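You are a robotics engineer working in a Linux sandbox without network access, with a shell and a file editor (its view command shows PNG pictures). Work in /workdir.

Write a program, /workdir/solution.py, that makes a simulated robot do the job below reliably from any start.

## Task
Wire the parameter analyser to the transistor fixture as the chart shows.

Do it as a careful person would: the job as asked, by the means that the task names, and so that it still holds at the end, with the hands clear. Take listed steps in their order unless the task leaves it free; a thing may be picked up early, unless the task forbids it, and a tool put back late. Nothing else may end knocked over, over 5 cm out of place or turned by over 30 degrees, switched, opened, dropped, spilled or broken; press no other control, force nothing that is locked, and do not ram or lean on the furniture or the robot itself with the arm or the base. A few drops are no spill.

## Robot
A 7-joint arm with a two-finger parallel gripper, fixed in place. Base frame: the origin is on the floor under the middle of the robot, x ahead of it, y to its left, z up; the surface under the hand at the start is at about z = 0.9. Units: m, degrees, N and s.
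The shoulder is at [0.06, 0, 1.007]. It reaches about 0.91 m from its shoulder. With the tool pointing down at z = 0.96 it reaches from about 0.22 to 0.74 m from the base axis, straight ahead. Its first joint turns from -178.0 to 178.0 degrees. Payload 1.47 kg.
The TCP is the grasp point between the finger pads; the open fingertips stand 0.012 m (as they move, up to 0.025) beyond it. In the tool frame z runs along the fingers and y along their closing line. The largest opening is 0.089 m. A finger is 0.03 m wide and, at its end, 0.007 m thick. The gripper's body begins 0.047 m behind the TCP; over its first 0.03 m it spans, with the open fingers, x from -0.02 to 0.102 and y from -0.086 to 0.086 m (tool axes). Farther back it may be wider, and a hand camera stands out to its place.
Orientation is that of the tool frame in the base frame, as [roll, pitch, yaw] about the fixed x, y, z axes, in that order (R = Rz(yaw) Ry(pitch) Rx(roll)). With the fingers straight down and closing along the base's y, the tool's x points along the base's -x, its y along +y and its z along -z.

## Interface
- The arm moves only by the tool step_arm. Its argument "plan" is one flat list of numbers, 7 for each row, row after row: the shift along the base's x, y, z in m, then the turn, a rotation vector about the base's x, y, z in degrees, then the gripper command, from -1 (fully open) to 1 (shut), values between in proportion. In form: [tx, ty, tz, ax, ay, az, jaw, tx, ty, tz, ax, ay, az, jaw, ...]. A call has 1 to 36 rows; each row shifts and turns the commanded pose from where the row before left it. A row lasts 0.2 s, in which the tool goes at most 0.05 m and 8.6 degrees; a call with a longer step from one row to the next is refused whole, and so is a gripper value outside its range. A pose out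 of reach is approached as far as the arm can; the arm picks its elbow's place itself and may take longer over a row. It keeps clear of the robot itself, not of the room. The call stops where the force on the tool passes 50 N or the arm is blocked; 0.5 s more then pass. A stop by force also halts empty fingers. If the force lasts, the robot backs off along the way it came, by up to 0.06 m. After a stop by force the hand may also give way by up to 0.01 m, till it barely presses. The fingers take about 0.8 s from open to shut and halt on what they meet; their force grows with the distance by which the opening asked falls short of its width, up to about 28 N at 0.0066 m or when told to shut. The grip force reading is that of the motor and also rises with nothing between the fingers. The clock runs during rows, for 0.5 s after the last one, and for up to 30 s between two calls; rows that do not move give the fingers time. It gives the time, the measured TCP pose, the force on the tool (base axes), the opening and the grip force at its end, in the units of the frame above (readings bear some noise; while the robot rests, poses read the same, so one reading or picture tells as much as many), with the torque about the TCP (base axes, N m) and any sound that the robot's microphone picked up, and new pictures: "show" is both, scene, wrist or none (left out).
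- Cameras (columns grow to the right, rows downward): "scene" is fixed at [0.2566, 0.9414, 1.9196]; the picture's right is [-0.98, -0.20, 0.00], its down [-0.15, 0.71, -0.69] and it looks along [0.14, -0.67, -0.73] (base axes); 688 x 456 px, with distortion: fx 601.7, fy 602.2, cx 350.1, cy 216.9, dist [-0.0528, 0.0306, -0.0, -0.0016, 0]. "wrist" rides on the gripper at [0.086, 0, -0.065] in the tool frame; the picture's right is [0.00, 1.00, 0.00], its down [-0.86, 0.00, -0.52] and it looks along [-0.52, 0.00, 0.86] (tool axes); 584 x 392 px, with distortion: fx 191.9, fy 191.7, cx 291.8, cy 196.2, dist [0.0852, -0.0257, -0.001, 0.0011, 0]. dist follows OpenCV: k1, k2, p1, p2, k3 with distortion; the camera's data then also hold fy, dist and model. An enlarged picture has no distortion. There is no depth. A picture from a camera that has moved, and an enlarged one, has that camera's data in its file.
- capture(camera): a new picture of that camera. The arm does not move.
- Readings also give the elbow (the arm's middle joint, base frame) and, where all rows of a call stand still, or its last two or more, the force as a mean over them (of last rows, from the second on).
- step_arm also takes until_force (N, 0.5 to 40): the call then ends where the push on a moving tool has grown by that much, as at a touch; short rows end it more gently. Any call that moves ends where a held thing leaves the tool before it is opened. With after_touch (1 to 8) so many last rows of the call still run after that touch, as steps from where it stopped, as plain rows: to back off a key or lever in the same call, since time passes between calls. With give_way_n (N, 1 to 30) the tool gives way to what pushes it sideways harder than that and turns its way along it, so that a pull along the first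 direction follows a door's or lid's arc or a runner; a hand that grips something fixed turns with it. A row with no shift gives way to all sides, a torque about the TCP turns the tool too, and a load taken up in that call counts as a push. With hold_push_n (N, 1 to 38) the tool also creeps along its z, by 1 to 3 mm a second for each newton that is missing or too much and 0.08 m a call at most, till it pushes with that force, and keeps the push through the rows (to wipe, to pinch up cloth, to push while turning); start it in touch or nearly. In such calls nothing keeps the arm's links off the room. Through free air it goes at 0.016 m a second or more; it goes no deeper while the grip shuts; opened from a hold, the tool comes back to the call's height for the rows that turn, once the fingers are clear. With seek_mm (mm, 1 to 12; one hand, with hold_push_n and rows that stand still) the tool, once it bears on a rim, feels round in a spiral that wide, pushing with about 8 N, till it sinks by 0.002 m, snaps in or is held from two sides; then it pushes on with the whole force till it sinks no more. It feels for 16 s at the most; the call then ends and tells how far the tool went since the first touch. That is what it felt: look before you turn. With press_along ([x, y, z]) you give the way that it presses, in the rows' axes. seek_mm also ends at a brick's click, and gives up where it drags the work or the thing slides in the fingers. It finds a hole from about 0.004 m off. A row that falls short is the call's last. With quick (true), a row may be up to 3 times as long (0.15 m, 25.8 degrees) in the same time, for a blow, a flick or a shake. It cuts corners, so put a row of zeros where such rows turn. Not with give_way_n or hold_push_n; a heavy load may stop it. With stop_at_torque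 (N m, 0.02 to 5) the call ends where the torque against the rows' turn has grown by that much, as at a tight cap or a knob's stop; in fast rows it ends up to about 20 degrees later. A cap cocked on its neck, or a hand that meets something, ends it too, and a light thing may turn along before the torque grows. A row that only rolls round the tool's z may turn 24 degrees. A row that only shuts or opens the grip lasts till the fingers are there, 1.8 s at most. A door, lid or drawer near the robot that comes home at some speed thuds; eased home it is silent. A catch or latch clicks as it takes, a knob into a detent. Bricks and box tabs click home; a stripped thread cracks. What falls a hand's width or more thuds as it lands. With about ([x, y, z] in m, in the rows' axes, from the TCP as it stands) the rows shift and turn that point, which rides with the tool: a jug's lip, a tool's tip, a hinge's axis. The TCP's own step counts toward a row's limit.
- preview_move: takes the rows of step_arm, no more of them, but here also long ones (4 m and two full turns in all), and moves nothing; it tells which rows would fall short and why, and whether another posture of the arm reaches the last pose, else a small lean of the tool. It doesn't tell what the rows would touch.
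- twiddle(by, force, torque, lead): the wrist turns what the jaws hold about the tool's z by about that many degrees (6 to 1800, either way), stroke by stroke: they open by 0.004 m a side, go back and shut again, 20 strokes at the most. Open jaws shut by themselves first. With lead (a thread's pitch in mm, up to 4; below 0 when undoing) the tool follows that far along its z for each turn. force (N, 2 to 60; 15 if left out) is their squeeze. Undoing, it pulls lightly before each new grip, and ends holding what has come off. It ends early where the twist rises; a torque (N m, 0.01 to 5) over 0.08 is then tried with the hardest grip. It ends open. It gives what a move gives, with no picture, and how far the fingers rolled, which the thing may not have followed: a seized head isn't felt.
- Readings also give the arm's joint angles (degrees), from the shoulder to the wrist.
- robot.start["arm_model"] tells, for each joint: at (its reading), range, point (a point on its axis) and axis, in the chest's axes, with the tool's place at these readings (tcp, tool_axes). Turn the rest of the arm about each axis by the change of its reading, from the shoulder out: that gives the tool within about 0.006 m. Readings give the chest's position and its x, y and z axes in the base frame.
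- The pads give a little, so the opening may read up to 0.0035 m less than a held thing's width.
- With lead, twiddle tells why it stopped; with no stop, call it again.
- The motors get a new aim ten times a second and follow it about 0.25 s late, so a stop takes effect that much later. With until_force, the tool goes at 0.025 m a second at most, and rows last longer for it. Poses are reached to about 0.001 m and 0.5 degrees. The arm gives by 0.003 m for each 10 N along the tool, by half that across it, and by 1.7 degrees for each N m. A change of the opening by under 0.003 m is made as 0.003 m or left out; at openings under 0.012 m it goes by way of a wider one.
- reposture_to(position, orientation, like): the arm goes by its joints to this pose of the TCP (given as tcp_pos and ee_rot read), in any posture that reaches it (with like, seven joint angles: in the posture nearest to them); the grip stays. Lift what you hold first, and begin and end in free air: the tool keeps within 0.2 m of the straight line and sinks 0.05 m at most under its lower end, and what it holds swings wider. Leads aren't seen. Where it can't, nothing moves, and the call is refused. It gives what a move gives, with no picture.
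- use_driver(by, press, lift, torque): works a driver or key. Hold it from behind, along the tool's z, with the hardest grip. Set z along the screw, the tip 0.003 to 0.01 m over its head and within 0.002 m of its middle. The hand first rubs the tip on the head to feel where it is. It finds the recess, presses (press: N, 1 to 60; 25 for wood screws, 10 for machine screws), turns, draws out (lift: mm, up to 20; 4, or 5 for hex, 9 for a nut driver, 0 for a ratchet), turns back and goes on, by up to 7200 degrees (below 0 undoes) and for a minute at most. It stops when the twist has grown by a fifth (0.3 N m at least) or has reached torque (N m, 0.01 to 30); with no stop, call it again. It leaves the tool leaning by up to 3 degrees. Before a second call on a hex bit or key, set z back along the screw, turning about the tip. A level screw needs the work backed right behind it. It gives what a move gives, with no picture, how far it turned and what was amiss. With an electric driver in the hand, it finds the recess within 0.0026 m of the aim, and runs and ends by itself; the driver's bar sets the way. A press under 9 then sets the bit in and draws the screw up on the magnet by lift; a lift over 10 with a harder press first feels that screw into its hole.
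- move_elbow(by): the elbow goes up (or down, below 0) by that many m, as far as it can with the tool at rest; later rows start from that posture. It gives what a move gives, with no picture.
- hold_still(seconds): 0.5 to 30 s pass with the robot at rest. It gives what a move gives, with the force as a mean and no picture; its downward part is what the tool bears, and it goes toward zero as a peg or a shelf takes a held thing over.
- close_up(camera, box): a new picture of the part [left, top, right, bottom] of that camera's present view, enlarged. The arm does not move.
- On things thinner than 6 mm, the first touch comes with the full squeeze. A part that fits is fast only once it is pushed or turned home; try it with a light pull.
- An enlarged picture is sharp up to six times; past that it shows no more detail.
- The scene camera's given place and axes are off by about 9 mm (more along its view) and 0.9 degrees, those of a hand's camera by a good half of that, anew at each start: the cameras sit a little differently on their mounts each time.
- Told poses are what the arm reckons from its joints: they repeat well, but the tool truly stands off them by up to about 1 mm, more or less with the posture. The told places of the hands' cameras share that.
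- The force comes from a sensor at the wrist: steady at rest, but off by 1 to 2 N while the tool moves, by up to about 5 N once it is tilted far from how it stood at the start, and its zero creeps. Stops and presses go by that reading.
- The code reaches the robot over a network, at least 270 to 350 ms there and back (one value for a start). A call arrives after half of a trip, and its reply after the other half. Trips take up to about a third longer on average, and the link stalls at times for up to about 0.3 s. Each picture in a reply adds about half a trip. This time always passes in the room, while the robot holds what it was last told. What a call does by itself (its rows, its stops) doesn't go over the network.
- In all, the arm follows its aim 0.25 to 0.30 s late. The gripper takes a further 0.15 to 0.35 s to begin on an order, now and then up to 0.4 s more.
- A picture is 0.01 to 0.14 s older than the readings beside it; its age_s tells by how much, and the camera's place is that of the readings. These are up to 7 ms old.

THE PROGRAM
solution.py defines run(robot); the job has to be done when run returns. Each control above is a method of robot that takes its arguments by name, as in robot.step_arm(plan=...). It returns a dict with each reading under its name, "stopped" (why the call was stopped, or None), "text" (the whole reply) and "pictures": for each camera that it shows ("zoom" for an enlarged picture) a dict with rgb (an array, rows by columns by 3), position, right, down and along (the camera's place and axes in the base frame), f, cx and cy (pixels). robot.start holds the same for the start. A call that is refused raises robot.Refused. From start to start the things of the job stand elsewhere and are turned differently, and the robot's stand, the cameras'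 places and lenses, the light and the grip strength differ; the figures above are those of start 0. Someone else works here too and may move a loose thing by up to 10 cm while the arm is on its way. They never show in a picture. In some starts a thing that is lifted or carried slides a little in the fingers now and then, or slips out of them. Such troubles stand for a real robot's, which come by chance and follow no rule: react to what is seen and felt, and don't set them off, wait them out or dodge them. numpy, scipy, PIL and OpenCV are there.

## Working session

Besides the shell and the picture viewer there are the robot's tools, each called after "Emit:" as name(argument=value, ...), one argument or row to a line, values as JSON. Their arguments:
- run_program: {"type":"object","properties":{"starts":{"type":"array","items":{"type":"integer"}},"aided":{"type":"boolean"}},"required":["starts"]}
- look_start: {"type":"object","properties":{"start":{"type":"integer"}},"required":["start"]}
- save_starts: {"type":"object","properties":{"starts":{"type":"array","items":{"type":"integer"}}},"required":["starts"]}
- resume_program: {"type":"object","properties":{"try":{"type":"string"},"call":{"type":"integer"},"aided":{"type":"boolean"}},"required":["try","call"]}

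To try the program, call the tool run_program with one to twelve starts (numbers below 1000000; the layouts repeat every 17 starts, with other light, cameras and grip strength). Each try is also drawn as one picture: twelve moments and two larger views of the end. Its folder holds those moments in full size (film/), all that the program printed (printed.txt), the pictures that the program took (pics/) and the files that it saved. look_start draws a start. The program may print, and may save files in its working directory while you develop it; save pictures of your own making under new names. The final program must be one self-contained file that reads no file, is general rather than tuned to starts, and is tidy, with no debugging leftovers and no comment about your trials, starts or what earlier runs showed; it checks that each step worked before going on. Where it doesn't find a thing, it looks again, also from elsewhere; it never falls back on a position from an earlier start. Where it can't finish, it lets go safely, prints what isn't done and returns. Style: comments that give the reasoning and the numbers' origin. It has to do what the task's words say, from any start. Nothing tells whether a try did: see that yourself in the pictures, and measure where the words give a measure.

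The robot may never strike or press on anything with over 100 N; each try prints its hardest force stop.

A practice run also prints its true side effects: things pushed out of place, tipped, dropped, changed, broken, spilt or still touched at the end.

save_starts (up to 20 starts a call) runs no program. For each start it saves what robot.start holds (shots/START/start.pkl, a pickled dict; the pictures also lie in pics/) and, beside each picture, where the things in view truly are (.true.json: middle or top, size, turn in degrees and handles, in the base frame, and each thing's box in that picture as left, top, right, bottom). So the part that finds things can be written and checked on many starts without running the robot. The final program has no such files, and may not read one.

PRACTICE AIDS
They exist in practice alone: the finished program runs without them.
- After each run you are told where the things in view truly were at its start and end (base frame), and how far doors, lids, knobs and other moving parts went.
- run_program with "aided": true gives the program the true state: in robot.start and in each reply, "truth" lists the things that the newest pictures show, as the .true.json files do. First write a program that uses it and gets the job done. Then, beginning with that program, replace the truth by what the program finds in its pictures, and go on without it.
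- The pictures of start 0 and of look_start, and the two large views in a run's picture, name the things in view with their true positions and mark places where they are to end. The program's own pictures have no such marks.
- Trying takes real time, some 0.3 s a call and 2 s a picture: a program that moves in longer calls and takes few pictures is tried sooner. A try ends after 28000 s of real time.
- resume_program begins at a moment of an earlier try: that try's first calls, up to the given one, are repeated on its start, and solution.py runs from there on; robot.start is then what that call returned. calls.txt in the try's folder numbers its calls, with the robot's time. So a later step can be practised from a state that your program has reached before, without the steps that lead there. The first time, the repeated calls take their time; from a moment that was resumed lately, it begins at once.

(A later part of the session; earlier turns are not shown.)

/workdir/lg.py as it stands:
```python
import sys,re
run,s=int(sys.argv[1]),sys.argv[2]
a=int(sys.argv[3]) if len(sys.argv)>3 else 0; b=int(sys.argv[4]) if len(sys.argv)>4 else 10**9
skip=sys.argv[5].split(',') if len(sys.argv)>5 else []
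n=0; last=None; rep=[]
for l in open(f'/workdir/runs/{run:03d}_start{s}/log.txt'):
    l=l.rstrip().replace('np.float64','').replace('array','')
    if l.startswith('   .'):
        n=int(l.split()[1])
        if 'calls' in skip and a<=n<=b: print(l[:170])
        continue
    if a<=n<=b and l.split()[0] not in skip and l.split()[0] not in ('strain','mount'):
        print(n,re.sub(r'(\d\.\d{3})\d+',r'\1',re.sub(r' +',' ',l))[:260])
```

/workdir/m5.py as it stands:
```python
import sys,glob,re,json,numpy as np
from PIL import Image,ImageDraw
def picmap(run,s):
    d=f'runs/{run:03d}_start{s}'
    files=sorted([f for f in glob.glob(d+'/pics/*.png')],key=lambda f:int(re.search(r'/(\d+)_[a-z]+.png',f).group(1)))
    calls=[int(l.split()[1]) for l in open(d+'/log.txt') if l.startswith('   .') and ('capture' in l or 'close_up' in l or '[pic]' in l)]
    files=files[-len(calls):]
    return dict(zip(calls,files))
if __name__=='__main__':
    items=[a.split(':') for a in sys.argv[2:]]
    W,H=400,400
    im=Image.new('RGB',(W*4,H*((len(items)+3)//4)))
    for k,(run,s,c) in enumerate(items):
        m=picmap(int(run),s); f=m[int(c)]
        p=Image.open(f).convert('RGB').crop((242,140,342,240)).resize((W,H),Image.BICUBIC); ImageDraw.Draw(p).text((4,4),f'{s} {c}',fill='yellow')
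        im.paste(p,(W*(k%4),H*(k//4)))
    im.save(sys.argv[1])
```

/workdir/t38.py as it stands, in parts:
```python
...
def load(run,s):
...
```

View /workdir/v/a168.png

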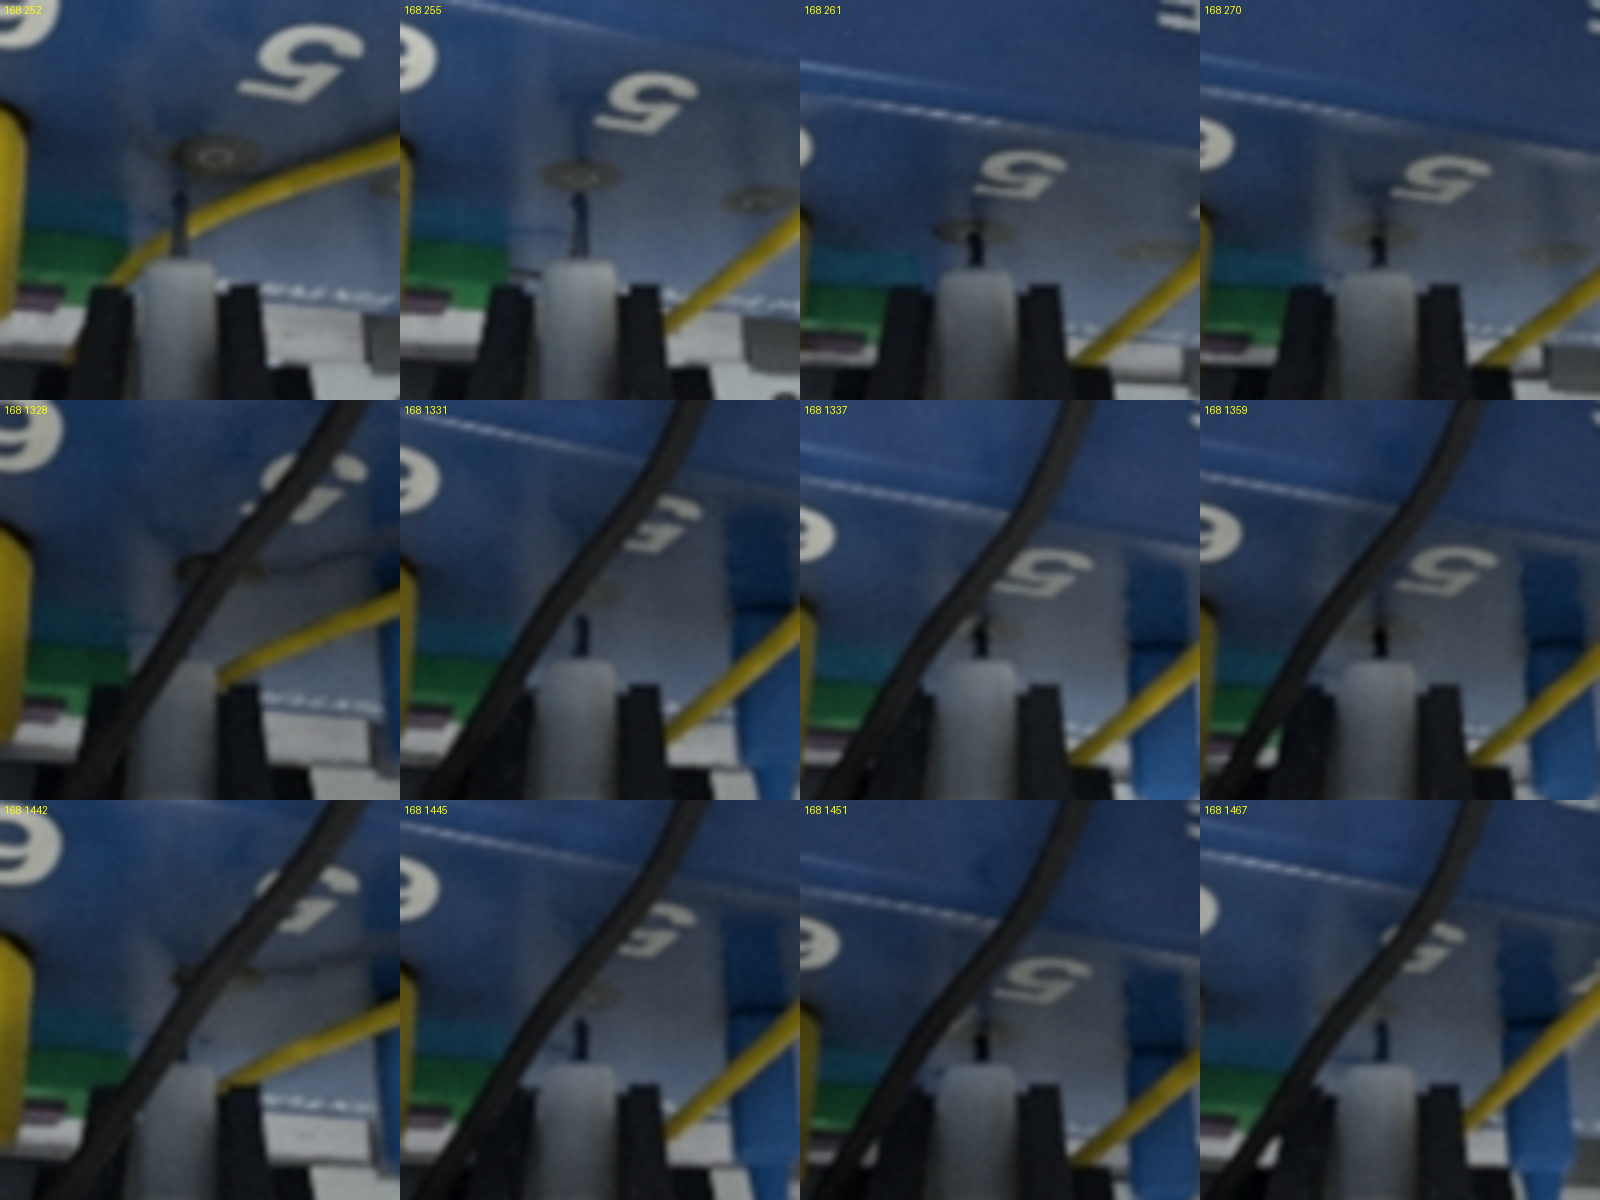

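```bash
cd /workdir && python3 lg.py 58 168 1322 1362 calls | cut -c1-200; python3 lg.py 58 168 1436 1453 calls | cut -c1-200; python3 lg.py 58 168 246 270 calls | cut -c1-200
```

```text
   . 1322 step 2660.1 [0.5175, -0.2834, 1.0739] F [-0.4, 2.2, 1.3] w 0.0128 q [45, -32, -75, 117, 0, 43, 128]
   . 1323 step 2665.7 [0.6374, -0.2914, 1.0736] F [-0.6, 2.5, 1.3] w 0.0128 q [87, -32, -106, 95, -4, 43, 134]
   . 1324 step 2668.8 [0.6378, -0.2907, 1.0171] F [-0.4, 2.4, 1.5] w 0.0128 q [88, -35, -109, 101, -5, 36, 133]
   . 1325 step 2669.9 [0.6377, -0.2909, 1.0176] F [-0.5, 2.4, 1.4] w 0.0128 q [88, -35, -109, 101, -5, 36, 133]
   . 1326 step 2670.9 [0.6559, -0.2922, 1.0123] F [-0.8, 2.1, 1.4] w 0.0128 q [93, -37, -113, 98, -7, 36, 134]
   . 1327 step 2673.4 [0.6555, -0.2919, 1.0028] F [-0.8, 2.4, 2.0] w 0.0128 q [93, -37, -113, 99, -7, 35, 134] stopped in row 8: the force on the tool changed by as much 
   . 1328 capture wrist
1328 touch -3.6
   . 1329 step 2674.9 [0.6555, -0.2921, 1.0058] F [-0.6, 2.5, 1.5] w 0.0128 q [93, -37, -113, 98, -7, 35, 134]
   . 1330 step 2676.2 [0.639, -0.2905, 1.0052] F [-0.3, 2.4, 1.2] w 0.0128 q [89, -35, -110, 102, -6, 35, 133]
   . 1331 capture wrist
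   . 1332 step 2677.8 [0.6379, -0.2897, 1.0097] F [-0.4, 2.2, 1.1] w 0.0128 q [88, -35, -109, 102, -5, 35, 132]
   . 1333 step 2679.6 [0.6378, -0.2897, 1.0028] F [-0.3, 2.3, 1.9] w 0.0128 q [88, -36, -110, 103, -5, 34, 132] stopped in row 5: the force on the tool changed by as much
   . 1334 step 2680.6 [0.6379, -0.2898, 1.0027] F [-1.1, 2.3, 4.2] w 0.0128 q [88, -36, -110, 103, -5, 33, 132]
   . 1335 step 2681.7 [0.638, -0.2899, 1.0027] F [-3.5, 3.5, 8.6] w 0.0128 q [88, -36, -110, 103, -5, 34, 132]
   . 1336 step 2690.7 [0.6342, -0.2903, 0.9991] F [0.4, 1.9, 2.8] w 0.0128 q [87, -34, -110, 105, -5, 31, 132] stopped in row 3: it sank and bears again, or is held from 
   . 1337 capture wrist
   . 1338 step 2692.3 [0.6343, -0.2912, 0.9994] F [0.4, 0.8, 1.5] w 0.0128 q [87, -36, -110, 104, -5, 33, 131]
   . 1339 step 2693.3 [0.6343, -0.2913, 0.9994] F [-0.7, 1.4, 3.2] w 0.0128 q [87, -36, -110, 104, -5, 33, 131]
1339 push missed -2.8:3(1) -2.8:7(3) S 0.8:1(1)
   . 1340 step 2694.8 [0.6342, -0.2915, 1.0093] F [-0.5, 2.2, 0.9] w 0.0128 q [87, -35, -109, 103, -5, 35, 132]
   . 1341 step 2695.9 [0.6432, -0.2894, 1.0094] F [-0.8, 1.7, 1.1] w 0.0128 q [90, -35, -111, 101, -5, 35, 132]
   . 1342 capture wrist
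   . 1343 step 2697.5 [0.6438, -0.2885, 1.0089] F [-0.7, 1.8, 1.1] w 0.0128 q [90, -35, -111, 101, -5, 35, 132]
   . 1344 step 2699.3 [0.6435, -0.2883, 1.0026] F [-0.8, 2.2, 1.7] w 0.0128 q [90, -36, -111, 102, -5, 34, 133] stopped in row 5: the force on the tool changed by as much
   . 1345 step 2700.3 [0.6437, -0.2883, 1.0025] F [-1.3, 2.5, 4.0] w 0.0128 q [90, -36, -111, 102, -5, 34, 133]
   . 1346 step 2701.4 [0.6436, -0.2884, 1.0024] F [-3.8, 3.3, 8.3] w 0.0128 q [90, -36, -111, 102, -5, 33, 132]
   . 1347 step 2718.5 [0.6376, -0.2912, 1.0024] F [1.1, -0.3, 6.5] w 0.0128 q [88, -35, -111, 104, -4, 32, 132]  the tool went since the first touch: [-0.0061, -0.0026, -
   . 1348 capture wrist
   . 1349 step 2720.1 [0.6368, -0.2906, 1.0024] F [0.3, 0.6, 3.8] w 0.0128 q [89, -35, -111, 102, -4, 35, 131]
   . 1350 step 2721.2 [0.6369, -0.2904, 1.0025] F [-2.4, 1.7, 5.1] w 0.0128 q [89, -35, -111, 102, -4, 35, 132]
1350 push missed -2.6:2(1) -2.5:7(4) S -2.5:5(3)
   . 1351 step 2722.5 [0.6374, -0.2887, 1.0049] F [-0.6, 2.2, 1.1] w 0.0128 q [89, -35, -111, 102, -4, 36, 132]
   . 1352 step 2723.6 [0.6319, -0.2888, 1.0047] F [-0.5, 2.2, 1.2] w 0.0128 q [88, -35, -110, 103, -4, 35, 131]
   . 1353 capture wrist
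   . 1354 step 2725.3 [0.6326, -0.2918, 1.0095] F [-0.4, 2.4, 1.0] w 0.0128 q [87, -34, -110, 103, -3, 35, 131]
   . 1355 step 2727.2 [0.6334, -0.2916, 1.001] F [0.4, 2.4, 1.5] w 0.0128 q [88, -35, -110, 104, -4, 33, 131] stopped in row 5: the force on the tool changed by as much a
   . 1356 step 2728.3 [0.6339, -0.2917, 1.0] F [2.0, 2.3, 3.5] w 0.0128 q [88, -35, -110, 104, -4, 34, 131]
   . 1357 step 2729.5 [0.634, -0.2916, 0.9991] F [1.2, 2.7, 5.5] w 0.0128 q [88, -35, -110, 104, -4, 33, 131]
   . 1358 step 2734.6 [0.6345, -0.2918, 0.9995] F [-0.1, 2.4, 2.4] w 0.0128 q [88, -35, -111, 103, -4, 35, 131] stopped in row 3: it sank and bears again, or is held from
   . 1359 capture wrist
   . 1360 step 2736.2 [0.6343, -0.2912, 0.9993] F [-1.1, 3.0, 3.8] w 0.0128 q [88, -35, -111, 104, -4, 33, 131]
   . 1361 step 2737.2 [0.6343, -0.2913, 0.9993] F [-1.3, 3.1, 3.9] w 0.0128 q [88, -35, -111, 104, -4, 33, 131]
1361 push missed -0.1:2(2) 0.8:4(2) S 0.4:1(0)
   . 1362 step 2739.7 [0.6346, -0.2916, 1.0752] F [-0.6, 2.4, 1.0] w 0.0128 q [87, -31, -107, 96, -1, 44, 133]
   . 1436 step 2897.9 [0.5155, -0.2844, 1.0714] F [-0.7, 2.2, 1.8] w 0.0132 q [44, -32, -75, 118, -1, 43, 128]
   . 1437 step 2903.6 [0.6351, -0.2909, 1.0711] F [-0.9, 2.3, 1.5] w 0.0132 q [86, -32, -106, 97, -3, 42, 134]
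   . 1438 step 2906.7 [0.6347, -0.2913, 1.0147] F [-0.7, 2.2, 1.7] w 0.0132 q [87, -35, -109, 103, -4, 35, 132]
   . 1439 step 2907.7 [0.6349, -0.2914, 1.015] F [-0.6, 2.2, 1.7] w 0.0132 q [87, -34, -109, 103, -4, 35, 132]
   . 1440 step 2908.9 [0.6536, -0.293, 1.0096] F [-1.1, 2.2, 1.9] w 0.0132 q [92, -36, -113, 99, -6, 35, 133]
   . 1441 step 2911.1 [0.6526, -0.2923, 1.0024] F [-1.6, 2.2, 2.5] w 0.0132 q [92, -37, -113, 100, -6, 34, 133] stopped in row 7: the force on the tool changed by as much
   . 1442 capture wrist
1442 touch -1.1
   . 1443 step 2912.7 [0.6531, -0.2926, 1.0058] F [-1.1, 2.1, 1.7] w 0.0132 q [93, -37, -113, 99, -6, 35, 133]
   . 1444 step 2914.0 [0.6371, -0.2903, 1.0052] F [-0.7, 2.4, 1.6] w 0.0132 q [88, -35, -110, 102, -5, 35, 132]
   . 1445 capture wrist
   . 1446 step 2915.6 [0.6362, -0.2901, 1.0084] F [-0.8, 2.6, 1.5] w 0.0132 q [88, -35, -110, 103, -4, 35, 132]
   . 1447 step 2917.3 [0.6363, -0.2908, 1.0026] F [-1.1, 2.2, 2.3] w 0.0132 q [88, -35, -110, 103, -5, 34, 132] stopped in row 4: the force on the tool changed by as much
   . 1448 step 2918.4 [0.6363, -0.2909, 1.0026] F [-2.2, 2.4, 4.7] w 0.0132 q [88, -35, -110, 103, -5, 34, 132]
   . 1449 step 2919.6 [0.6362, -0.2909, 1.0025] F [-4.3, 3.1, 8.8] w 0.0132 q [88, -35, -110, 103, -5, 33, 132]
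   . 1450 step 2927.8 [0.6317, -0.2912, 0.999] F [-0.3, 1.8, 2.6] w 0.0128 q [87, -34, -110, 105, -4, 31, 131] stopped in row 3: it sank and bears again, or is held from 
   . 1451 capture wrist
   . 1452 step 2929.4 [0.6314, -0.2921, 0.9989] F [-0.5, 1.2, 3.8] w 0.0128 q [87, -35, -110, 105, -4, 33, 131]
   . 1453 step 2930.5 [0.6314, -0.2921, 0.9989] F [-0.1, 0.7, 4.3] w 0.0128 q [87, -35, -110, 105, -4, 32, 131]
1453 push missed -2.9:3(2) -2.8:7(4) S 0.7:1(1)
   . 246 step 483.2 [0.5216, -0.2874, 1.0717] F [0.3, 0.2, -0.5] w 0.0132 q [-31, -2, -11, 113, 42, 55, 98]
   . 247 step 488.9 [0.6425, -0.2905, 1.0716] F [0.3, 0.3, -0.4] w 0.0132 q [-27, 15, -9, 91, 42, 54, 106]
   . 248 step 492.0 [0.6418, -0.2914, 1.0155] F [0.1, 0.4, -0.1] w 0.0132 q [-27, 17, -8, 97, 46, 48, 100]
   . 249 step 493.0 [0.6418, -0.2915, 1.0159] F [0.2, 0.4, -0.2] w 0.0132 q [-27, 17, -8, 97, 46, 48, 100]
   . 250 step 494.3 [0.6605, -0.292, 1.0103] F [0.1, 0.5, -0.2] w 0.0132 q [-27, 21, -7, 93, 46, 48, 101]
   . 251 step 496.2 [0.6601, -0.2924, 1.0052] F [0.2, 0.2, 0.5] w 0.0132 q [-27, 21, -7, 94, 47, 47, 101] stopped in row 5: the force on the tool changed by as much a
   . 252 capture wrist
252 touch -0.3
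   . 253 step 497.8 [0.6599, -0.2922, 1.0085] F [0.2, 0.4, -0.4] w 0.0132 q [-27, 21, -7, 93, 46, 47, 101]
   . 254 step 499.1 [0.6425, -0.2914, 1.0076] F [0.7, 0.5, -0.6] w 0.0132 q [-27, 18, -8, 97, 47, 47, 99]
   . 255 capture wrist
   . 256 step 500.8 [0.6414, -0.2919, 1.0112] F [0.5, 0.2, -0.7] w 0.0132 q [-27, 17, -8, 98, 47, 47, 99]
   . 257 step 502.8 [0.6417, -0.2914, 1.0018] F [0.8, 0.4, -0.1] w 0.0132 q [-27, 18, -7, 98, 48, 46, 98] stopped in row 6: the force on the tool changed by as much a
   . 258 step 503.9 [0.6419, -0.2913, 1.0019] F [0.1, 0.9, 3.0] w 0.0128 q [-27, 18, -7, 98, 48, 46, 98]
   . 259 step 505.0 [0.6419, -0.2914, 1.0017] F [-0.8, 1.3, 4.6] w 0.0128 q [-27, 18, -7, 98, 48, 46, 98]
   . 260 step 522.1 [0.634, -0.2888, 0.9996] F [-1.5, -0.8, 4.6] w 0.0132 q [-25, 15, -8, 103, 48, 40, 101]  the tool went since the first touch: [-0.0079, 0.0026, -0.002
   . 261 capture wrist
   . 262 step 523.7 [0.6339, -0.2911, 0.999] F [1.0, -2.6, 6.8] w 0.0132 q [-26, 16, -8, 101, 49, 44, 97]
   . 263 step 524.7 [0.6345, -0.2919, 0.9992] F [1.4, -2.6, 8.5] w 0.0132 q [-27, 17, -8, 100, 49, 45, 97]
   . 264 step 525.8 [0.6346, -0.2924, 0.9991] F [-0.1, -1.3, 12.6] w 0.0132 q [-27, 17, -8, 100, 49, 46, 97]
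   . 265 step 526.9 [0.6346, -0.2926, 0.9992] F [-1.2, -0.4, 14.9] w 0.0132 q [-27, 17, -8, 100, 49, 46, 97]
   . 266 step 531.8 [0.6365, -0.2922, 0.9981] F [3.2, -1.1, 13.1] w 0.0132 q [-27, 17, -8, 100, 49, 46, 96]
   . 267 step 532.9 [0.6373, -0.2924, 0.9982] F [2.6, -0.9, 16.1] w 0.0132 q [-27, 18, -8, 99, 48, 47, 98]
   . 268 step 534.0 [0.6371, -0.2922, 0.9979] F [2.0, -1.1, 9.6] w 0.0128 q [-27, 17, -8, 100, 49, 46, 97]
   . 269 step 535.0 [0.6371, -0.2922, 0.9979] F [2.8, -1.8, 6.2] w 0.0128 q [-27, 17, -8, 100, 49, 46, 97]
269 push jammed 0.4:3(0) 0.6:5(1) S 2.7:5(2) 3.3:7(3) 3.1:9(3) 3.2:13(2) 3.1:15(2) R 4.2:13(3) 4.1:16(3)
   . 270 capture wrist
```

```bash
cd /workdir && ls shots | tr '\n' ' '; cat > t55.py <<'EOF'
import pickle,glob,numpy as np
from scipy.spatial.transform import Rotation
np.set_printoptions(precision=4,suppress=True,linewidth=200)
for f in sorted(glob.glob('shots/*/start.pkl'),key=lambda f:int(f.split('/')[1])):
    s=pickle.load(open(f,'rb')); p=s['pictures']['wrist']
    R=Rotation.from_euler('xyz',s['ee_rot'],degrees=True).as_matrix()
    print(f.split('/')[1],(np.array(p['position'])-s['tcp_pos'])@R, np.array(p['along'])@R, np.array(p['right'])@R)
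EOF
python3 t55.py; cat runs/058_start168/pics/000_wrist.json | head -50; head -5 runs/058_start168/log.txt; head -5 runs/058_start168/calls.txt
```

```text
0 1 10 11 12 13 14 15 16 2 3 4 5 6 7 8 9 0 [ 0.087   0.0003 -0.0656] [-0.5164  0.0012  0.8564] [ 0.001   1.     -0.0008]
1 [ 0.0863  0.0007 -0.0656] [-0.5161  0.0007  0.8566] [ 0.001   1.     -0.0001]
2 [ 0.0854 -0.0001 -0.0655] [-0.5175  0.0017  0.8557] [ 0.0008  1.     -0.0014]
3 [ 0.0873  0.0001 -0.0659] [-0.5167  0.0016  0.8561] [ 0.0005  1.     -0.0015]
4 [ 0.0854  0.0002 -0.0654] [-0.5162 -0.0017  0.8565] [-0.0004  1.      0.0017]
5 [ 0.0855  0.0004 -0.0657] [-0.5181 -0.0018  0.8553] [-0.     1.     0.002]
6 [ 0.0859 -0.0004 -0.0655] [-0.516   0.0011  0.8565] [ 0.001   1.     -0.0005]
7 [ 0.0863 -0.0004 -0.0653] [-0.5169 -0.0015  0.8561] [0.0009 1.     0.0022]
8 [ 0.0871 -0.0001 -0.0653] [-0.5183 -0.0001  0.8552] [0.0002 1.     0.0002]
9 [ 0.0869 -0.0005 -0.0653] [-0.5171  0.0013  0.856 ] [ 0.0006  1.     -0.0012]
10 [ 0.0857  0.0001 -0.0653] [-0.5177  0.0003  0.8556] [-0.0004  1.     -0.0006]
11 [ 0.0857  0.0004 -0.0656] [-0.5157  0.0018  0.8567] [ 0.0008  1.     -0.0016]
12 [ 0.0859  0.0005 -0.0658] [-0.5168 -0.0007  0.8561] [-0.0013  1.     -0.    ]
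13 [ 0.0859 -0.0004 -0.0653] [-0.5159 -0.0008  0.8566] [-0.0009  1.      0.0004]
14 [ 0.0853  0.0005 -0.0655] [-0.5168  0.0016  0.8561] [ 0.0015  1.     -0.0009]
15 [ 0.0868  0.0006 -0.0653] [-0.5175  0.0008  0.8557] [ 0.0006  1.     -0.0005]
16 [ 0.0863  0.0005 -0.0655] [-0.5167 -0.0002  0.8561] [0.0002 1.     0.0003]
{"position": [0.3035, 0.0095, 1.2633], "right": [-0.0014, 1.0, -0.0004], "down": [0.8561, 0.0015, 0.5169], "along": [0.5169, 0.0003, -0.8561], "f": 191.9, "cx": 291.8, "cy": 196.2, "fy": 191.7, "dist": [0.0852, -0.0257, -0.001, 0.0011, 0], "model": "radial", "age_s": 0.022}   . 1 step 1.7 [0.3913, 0.0095, 1.1995] F [0.1, 0.1, 0.0] w 0.0117 q [75, -38, -41, 98, -26, 110, -148]  
   . 2 repo 5.7 [0.3797, 0.0004, 1.2595] F [0.1, 0.4, -0.5] w 0.0117 q [0, -45, 0, 117, 0, 77, 0]  
   . 3 capture wrist
   . 4 step 9.6 [0.6044, 0.0849, 1.1249] F [0.3, 0.2, -0.7] w 0.0117 q [0, -8, 10, 112, -5, 45, 13]  
   . 5 close_up wrist
1 1.7 s step_arm
2 5.7 s reposture_to
3 6.1 s capture
4 9.6 s step_arm
5 10.0 s close_up
```

```bash
cd /workdir && cat > t56.py <<'EOF'
import sys,json,re,numpy as np
from m5 import picmap
from scipy.spatial.transform import Rotation
np.set_printoptions(precision=1,suppress=True,linewidth=200)
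def turn(a,t): return Rotation.from_rotvec(np.array(a,float)*t,degrees=True).as_matrix()
CP=np.array([0.0861,0,-0.0655]); CA=turn([0,1,0],-31.12)@turn([0,0,1],90)
run=int(sys.argv[1])
for s in sys.argv[2].split(','):
    m=picmap(run,s); last=None; D=[]
    for l in open(f'runs/{run:03d}_start{s}/log.txt'):
        if not l.startswith('   .'): continue
        n=int(l.split()[1])
        if 'capture' in l and n in m:
            p=json.load(open(m[n].replace('.png','.json')))
            told=np.column_stack([p['right'],p['down'],p['along']]); T=told@CA.T; tcp=p['position']-T@CP
            d=(tcp-last)*1000; D.append(d)
            if len(sys.argv)>3 and int(sys.argv[3])<=n<=int(sys.argv[4]): print(n,m[n][-14:],d,(tcp*1000),p.get('age_s'))
        elif 'step' in l or 'repo' in l:
            g=re.search(r'\[([^\]]*)\]',l)
            if g: last=np.array(eval(g.group(0)))
    print(s,np.percentile(D,[5,50,95],axis=0).T)
EOF
python3 t56.py 58 168 1320 1365; python3 t56.py 58 168 240 275
```

```text
1328 1399_wrist.png [ 0.4 -0.4 -2.9] [ 655.9 -292.3  999.9] 0.042
1331 1402_wrist.png [ 0.2 -0.6 -2.9] [ 639.2 -291.1 1002.3] 0.026
1337 1408_wrist.png [ 0.1 -0.3 -3. ] [ 634.3 -290.6  996.1] 0.029
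1342 1413_wrist.png [ 0.9  0.3 -3.3] [ 644.1 -289.1 1006.1] 0.047
1348 1420_wrist.png [-0.1  0.1 -3. ] [ 637.5 -291.1  999.4] 0.022
1353 1425_wrist.png [ 0.2 -0.4 -2.8] [ 632.1 -289.2 1001.9] 0.034
1359 1431_wrist.png [ 0.2 -0.2 -2.7] [ 634.7 -292.   996.8] 0.046
168 [[-0.1  0.4  4.5]
 [-0.5 -0.2  0.3]
 [-3.  -2.7  0.4]]
252 /292_wrist.png [ 0.2 -0.1 -2.9] [ 660.3 -292.5 1002.3] 0.05
255 /295_wrist.png [ 0.4 -0.  -2. ] [ 642.9 -291.4 1005.6] 0.051
261 /302_wrist.png [ 0.3 -0.4 -2.9] [ 634.3 -289.2  996.7] 0.046
270 /311_wrist.png [ 0.1 -0.2 -2.9] [ 637.2 -292.4  995. ] 0.049
168 [[-0.1  0.4  4.5]
 [-0.5 -0.2  0.3]
 [-3.  -2.7  0.4]]
```

```bash
cd /workdir && for r in 58 56 55 53; do python3 t56.py $r $(ls -d runs/0${r}_start* | sed 's/.*start//' | tr '\n' ',' | sed 's/,$//') | tr -d '\n' | sed 's/\]\]/]]\n/g'; done
```

```text
163 [[ 0.2  1.3  2.8] [-0.4 -0.   1.2] [-1.9 -1.5 -0.4]]
167 [[ 0.7  1.1  1.4] [-0.5 -0.1  0.2] [-0.4  0.   0.4]]
168 [[-0.1  0.4  4.5] [-0.5 -0.2  0.3] [-3.  -2.7  0.4]]
169 [[-0.4 -0.1  0.3] [-0.1  0.3  0.7] [-0.1  0.1  0.3]]
170 [[ 0.8  1.2  1.6] [-0.6 -0.   0.4] [-0.2  0.1  0.4]]
180 [[-2.6 -0.1  5. ] [-1.3  0.1  3.8] [-5.5 -4.9 -1.6]]
181 [[-0.6 -0.2  0.1] [-0.1  0.3  0.6] [-0.1  0.1  0.5]]
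184 [[-0.4 -0.   0.2] [-0.   0.5  1. ] [-0.2  0.1  0.4]]
187 [[ 0.6  1.   1.4] [ 0.   0.5  0.9] [-0.2  0.2  0.6]]
197 [[ 0.6  0.9  1.3] [ 0.1  0.6  1.1] [-0.   0.3  0.6]]
198 [[-0.7 -0.3  0.1] [-0.2  0.2  0.7] [-0.1  0.1  0.5]]
214 [[-0.9 -0.6 -0.1] [-1.1 -0.3  0.2] [ 0.   0.3  0.6]]
143 [[-0.9 -0.5 -0.1] [-0.4 -0.   0.2] [-0.   0.3  0.7]]
144 [[ 0.1  0.5  3.7] [ 0.1  0.5  0.9] [-2.4 -2.1  0.5]]
145 [[-0.9 -0.6 -0.2] [-0.4  0.   0.3] [-0.1  0.2  0.6]]
146 [[-0.6 -0.2  0.1] [-0.7 -0.1  0.3] [-0.3  0.   0.4]]
147 [[ 0.5  0.8  1.2] [ 0.1  0.6  0.9] [-0.2  0.1  0.3]]
148 [[ 0.9  1.2  1.4] [-0.7 -0.4  0. ] [-0.3  0.1  0.6]]
149 [[ 0.8  1.1  1.4] [-0.2  0.3  0.6] [-0.1  0.2  0.4]]
150 [[-0.8 -0.4 -0.1] [-0.8 -0.2  0.1] [-0.2  0.2  0.4]]
151 [[ 0.4  0.7  1. ] [ 0.2  0.5  1. ] [-0.5 -0.   0.3]]
152 [[-0.2  0.1  0.6] [-0.   0.5  0.9] [-0.2  0.2  0.6]]
153 [[-0.6 -0.2  0.1] [-0.4  0.1  0.4] [-0.3 -0.   0.3]]
154 [[ 0.6  0.9  1.2] [-1.  -0.7 -0.4] [-0.   0.2  0.5]]Traceback (most recent call last):
  File "/workdir/t56.py", line 21, in <module>
    print(s,np.percentile(D,[5,50,95],axis=0).T)
            ~~~~~~~~~~~~~^^^^^^^^^^^^^^^^^^^^
    return _quantile_unchecked(
        a, q, axis, out, overwrite_input, method, keepdims, weights)
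    return _ureduce(a,
                    func=_quantile_ureduce_func,
    ...<5 lines>...
                    overwrite_input=overwrite_input,
                    method=method)
    r = func(a, **kwargs)
    result = _quantile(arr,
                       quantiles=q,
    ...<2 lines>...
                       out=out,
                       weights=wgt)
    slices_having_nans = np.isnan(arr[-1, ...])
                                  ~~~^^^^^^^^^
IndexError: index -1 is out of bounds for axis 0 with size 0
Traceback (most recent call last):
  File "/workdir/t56.py", line 21, in <module>
    print(s,np.percentile(D,[5,50,95],axis=0).T)
            ~~~~~~~~~~~~~^^^^^^^^^^^^^^^^^^^^
IndexError: index -1 is out of bounds for axis 0 with size 0
```

```bash
cd /workdir && cat > t57.py <<'EOF'
import sys,json,re,numpy as np
from m5 import picmap
from scipy.spatial.transform import Rotation
np.set_printoptions(precision=1,suppress=True,linewidth=200)
def turn(a,t): return Rotation.from_rotvec(np.array(a,float)*t,degrees=True).as_matrix()
CP=np.array([0.0861,0,-0.0655]); CA=turn([0,1,0],-31.12)@turn([0,0,1],90)
run=int(sys.argv[1])
for s in sys.argv[2].split(','):
    m=picmap(run,s); last=None; D=[]
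    for l in open(f'runs/{run:03d}_start{s}/log.txt'):
        if not l.startswith('   .'): continue
        n=int(l.split()[1])
        if 'step' in l or 'repo' in l:
            g=re.search(r'\[([^\]]*)\]',l)
            if g: last=np.array(eval(g.group(0))); w=re.search(r' w (\S+)',l).group(1); q=re.search(r'q (\[[^\]]*\])',l).group(1)
        if ('capture' in l or '[pic]' in l) and n in m:
            p=json.load(open(m[n].replace('.png','.json')))
            told=np.column_stack([p['right'],p['down'],p['along']]); T=told@CA.T; tcp=p['position']-T@CP
            d=(tcp-last)*1000; D.append(d)
            if int(sys.argv[3])<=n<=int(sys.argv[4]): print(s,n,'base',d,'tool',d@T,'z',T[:,2].round(2).tolist(),w,q)
EOF
python3 t57.py 58 180 0 130; python3 t57.py 58 170 0 90; python3 t57.py 58 168 0 80
```

```text
180 3 base [-0.4  0.6 -5.6] tool [-3.2 -0.6  4.6] z [0.52, 0.0, -0.86] 0.012 [0, -45, 0, 117, 0, 77, 0]
180 19 base [ 2.6  0.5 -4.5] tool [-2.6 -0.5  4.6] z [0.86, 0.0, -0.52] 0.012 [1, -42, -5, 139, 1, 23, -5]
180 23 base [-0.3  0.4 -5.5] tool [-3.1 -0.4  4.6] z [0.51, 0.01, -0.86] 0.012 [0, -45, 0, 117, 0, 77, 0]
180 49 base [-0.2  0.4 -5.1] tool [-2.8 -0.4  4.3] z [0.52, 0.0, -0.85] 0.012 [0, -45, 0, 117, 0, 77, 0]
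180 53 base [-0.6  0.4 -5.5] tool [-3.4 -0.4  4.4] z [0.52, 0.0, -0.86] 0.012 [0, -45, 0, 117, 0, 77, 0]
180 66 base [-0.2  0.5 -5.2] tool [-2.9 -0.5  4.3] z [0.51, 0.0, -0.86] 0.012 [0, -45, 0, 117, 0, 77, 0]
180 70 base [-0.2  0.4 -4.5] tool [-2.5 -0.4  3.8] z [0.51, -0.0, -0.86] 0.012 [0, -45, 0, 117, 0, 77, 0]
180 82 base [-0.6  0.3 -5.3] tool [-3.2 -0.3  4.2] z [0.52, -0.0, -0.86] 0.012 [0, -45, 0, 117, 0, 77, 0]
180 91 base [-0.8 -2.4 -5. ] tool [-2.4  1.1  5. ] z [0.1, -0.76, -0.65] 0.0132 [8, -41, -44, 162, -94, 58, 111]
180 103 base [ 4.8  2.3 -1.5] tool [-3.1  0.4  4.6] z [0.6, 0.23, -0.76] 0.0132 [77, -32, -95, 118, -5, 28, 134]
180 106 base [ 4.6  2.2 -2.2] tool [-2.5  0.4  5. ] z [0.6, 0.23, -0.77] 0.0132 [70, -31, -90, 120, -4, 30, 133]
180 118 base [ 4.8  2.6 -2.1] tool [-2.8  0.8  5.1] z [0.61, 0.23, -0.76] 0.0128 [70, -32, -92, 123, -4, 26, 131]
180 126 base [-2.8 -0.5 -5.3] tool [-3.1  1.   5. ] z [-0.03, -0.44, -0.9] 0.014 [7, 23, -20, 86, -19, 69, 49]
180 128 base [-2.7 -0.2 -5.1] tool [-3.2  0.9  4.8] z [-0.03, -0.44, -0.9] 0.0136 [7, 24, -20, 83, -18, 71, 48]
180 130 base [-2.7 -0.4 -5.4] tool [-3.2  0.9  5. ] z [-0.03, -0.45, -0.89] 0.0156 [6, 26, -20, 83, -18, 68, 48]
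170 3 base [1.6 0.2 0. ] tool [ 1.4 -0.2  0.8] z [0.52, -0.0, -0.85] 0.012 [0, -45, 0, 117, 0, 77, 0]
170 19 base [1.7 0.3 0. ] tool [ 0.9 -0.3  1.4] z [0.86, 0.01, -0.52] 0.012 [2, -40, -7, 138, 1, 23, -6]
170 23 base [1.7 0.1 0.4] tool [ 1.6 -0.   0.5] z [0.51, 0.0, -0.86] 0.012 [0, -45, 0, 116, 0, 77, 0]
170 49 base [ 1.6 -0.  -0.1] tool [1.3 0.1 0.9] z [0.52, 0.0, -0.86] 0.012 [0, -45, 0, 116, 0, 77, 0]
170 53 base [ 1.5 -0.2  0.2] tool [1.4 0.2 0.6] z [0.52, 0.0, -0.86] 0.012 [0, -45, 0, 116, 0, 77, 0]
170 66 base [ 1.6  0.3 -0.1] tool [ 1.3 -0.3  0.9] z [0.52, 0.0, -0.85] 0.012 [0, -45, 0, 117, 0, 77, 0]
170 70 base [2.3 0.4 0. ] tool [ 2.  -0.4  1.2] z [0.52, 0.0, -0.86] 0.012 [0, -45, 0, 117, 0, 77, 0]
170 82 base [ 1.5 -0.1 -0.3] tool [1.1 0.1 1. ] z [0.52, 0.0, -0.85] 0.012 [0, -45, 0, 117, 0, 77, 0]
168 3 base [ 4.6 -0.4  0.1] tool [4.  0.4 2.3] z [0.52, -0.0, -0.86] 0.0117 [0, -45, 0, 117, 0, 77, 0]
168 19 base [ 3.8 -0.5  1.2] tool [3.  0.5 2.6] z [0.86, -0.01, -0.52] 0.0117 [5, -30, -13, 131, 4, 20, -12]
168 23 base [ 4.3 -0.4  0.3] tool [3.9 0.3 2. ] z [0.51, -0.0, -0.86] 0.0117 [0, -45, 0, 116, 0, 77, 0]
168 51 base [ 4.6 -0.3  0.2] tool [4.  0.2 2.3] z [0.52, -0.01, -0.85] 0.0117 [0, -46, 0, 117, 0, 76, 0]
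168 56 base [ 4.1 -0.2  0.3] tool [3.7 0.2 1.9] z [0.52, -0.01, -0.86] 0.0117 [0, -45, 0, 117, 0, 77, 0]
168 65 base [ 0.6 -3.8  0.2] tool [ 3.3 -0.8  1.7] z [-0.02, -0.5, -0.87] 0.0128 [33, 38, 0, 70, -24, 89, 129]
168 75 base [ 4.  -0.2  0.3] tool [3.6 0.2 1.8] z [0.51, -0.0, -0.86] 0.0121 [0, -45, 0, 116, 0, 77, 0]
```

Emit:
save_starts(
  starts=[180,168,163,144,170,167,214,169],
)

```text
shots/180: start.pkl, pics/000_scene.true.json, pics/000_wrist.true.json
shots/168: start.pkl, pics/000_scene.true.json, pics/000_wrist.true.json
shots/163: start.pkl, pics/000_scene.true.json, pics/000_wrist.true.json
shots/144: start.pkl, pics/000_scene.true.json, pics/000_wrist.true.json
shots/170: start.pkl, pics/000_scene.true.json, pics/000_wrist.true.json
shots/167: start.pkl, pics/000_scene.true.json, pics/000_wrist.true.json
shots/214: start.pkl, pics/000_scene.true.json, pics/000_wrist.true.json
shots/169: start.pkl, pics/000_scene.true.json, pics/000_wrist.true.json
```

```bash
cd /workdir && cat > t55.py <<'EOF'
import pickle,glob,numpy as np
from scipy.spatial.transform import Rotation
np.set_printoptions(precision=2,suppress=True,linewidth=200)
for f in sorted(glob.glob('shots/*/start.pkl'),key=lambda f:int(f.split('/')[1])):
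    s=pickle.load(open(f,'rb')); p=s['pictures']['wrist']
    R=Rotation.from_euler('xyz',s['ee_rot'],degrees=True).as_matrix()
    m=s['arm_model']; chest,ca=np.array(s['chest position']),np.array(s['chest axes']).T
    al=np.array(p['along'])@R
    print(f.split('/')[1],(np.array(p['position'])-s['tcp_pos'])@R*1000, round(np.degrees(np.arctan2(-al[0],al[2])),2), s['ee_rot'], (chest+ca@m['tcp']-s['tcp_pos'])*1000, p['f'])
EOF
python3 t55.py
```

```text
0 [ 87.    0.3 -65.6] 31.09 [-180.0, 0.0, -180.0] [-0.2   0.31 -0.  ] 191.9
1 [ 86.3    0.69 -65.6 ] 31.07 [-179.9, 0.0, 180.0] [-0.1 -0.1 -0. ] 191.9
2 [ 85.4   -0.11 -65.5 ] 31.16 [-179.9, 0.0, 180.0] [-0.2   0.03  0.1 ] 191.9
3 [ 87.3   0.1 -65.9] 31.11 [-180.0, 0.0, -179.8] [-0.01 -0.24  0.2 ] 191.9
4 [ 85.4    0.23 -65.4 ] 31.08 [-179.9, 0.0, -179.9] [ 0.1 -0.1 -0.1] 191.9
5 [ 85.51   0.4  -65.65] 31.21 [180.0, -0.1, -180.0] [0.13 0.24 0.  ] 191.9
6 [ 85.89  -0.4  -65.55] 31.07 [180.0, 0.1, 180.0] [-0.   0.   0.1] 191.9
7 [ 86.3  -0.4 -65.3] 31.12 [-180.0, 0.0, -180.0] [-0.12 -0.07  0.  ] 191.9
8 [ 87.1  -0.1 -65.3] 31.22 [-180.0, 0.0, 180.0] [-0.14  0.04  0.  ] 191.9
9 [ 86.89  -0.5  -65.25] 31.14 [180.0, 0.1, -180.0] [ 0.09 -0.   -0.1 ] 191.9
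10 [ 85.7   0.1 -65.3] 31.18 [180.0, 0.0, -180.0] [0.02 0.11 0.2 ] 191.9
11 [ 85.7   0.4 -65.6] 31.05 [-180.0, 0.0, 180.0] [ 0.  -0.2  0.1] 191.9
12 [ 85.91   0.5  -65.75] 31.12 [180.0, -0.1, -180.0] [-0.17  0.14  0.1 ] 191.9
13 [ 85.9   -0.35 -65.3 ] 31.06 [-180.0, 0.0, -179.9] [-0.12  0.   -0.  ] 191.9
14 [ 85.3    0.45 -65.5 ] 31.12 [-180.0, 0.0, 179.9] [ 0.1  0.  -0.1] 191.9
15 [ 86.81   0.61 -65.35] 31.16 [179.9, -0.1, -180.0] [-0.18  0.2   0.1 ] 191.9
16 [ 86.3   0.5 -65.5] 31.11 [-180.0, 0.0, -180.0] [ 0.27 -0.05  0.2 ] 191.9
144 [ 87.5    0.65 -64.  ] 31.06 [180.0, 0.0, -179.9] [ 0.08 -0.16 -0.1 ] 191.9
163 [ 84.99   0.3  -63.85] 31.12 [180.0, 0.1, -180.0] [-0.07  0.06 -0.1 ] 191.9
167 [ 85.7  -0.  -64.9] 31.12 [-180.0, 0.0, 180.0] [-0.19  0.04  0.  ] 191.9
168 [ 88.     0.15 -63.7 ] 31.12 [180.0, 0.0, -179.9] [-0.1   0.26 -0.2 ] 191.9
169 [ 86.8   0.3 -65.2] 31.2 [-180.0, 0.0, 180.0] [ 0.1  0.1 -0.4] 191.9
170 [ 85.8  -0.2 -65.2] 31.27 [-180.0, 0.0, 180.0] [-0.1  -0.04  0.  ] 191.9
180 [ 84.3   0.3 -60.7] 31.05 [-180.0, 0.0, -180.0] [ 0.   -0.34 -0.  ] 191.9
214 [ 87.59  -0.39 -65.75] 31.21 [179.9, 0.1, 180.0] [-0.35  0.05  0.1 ] 191.9
```

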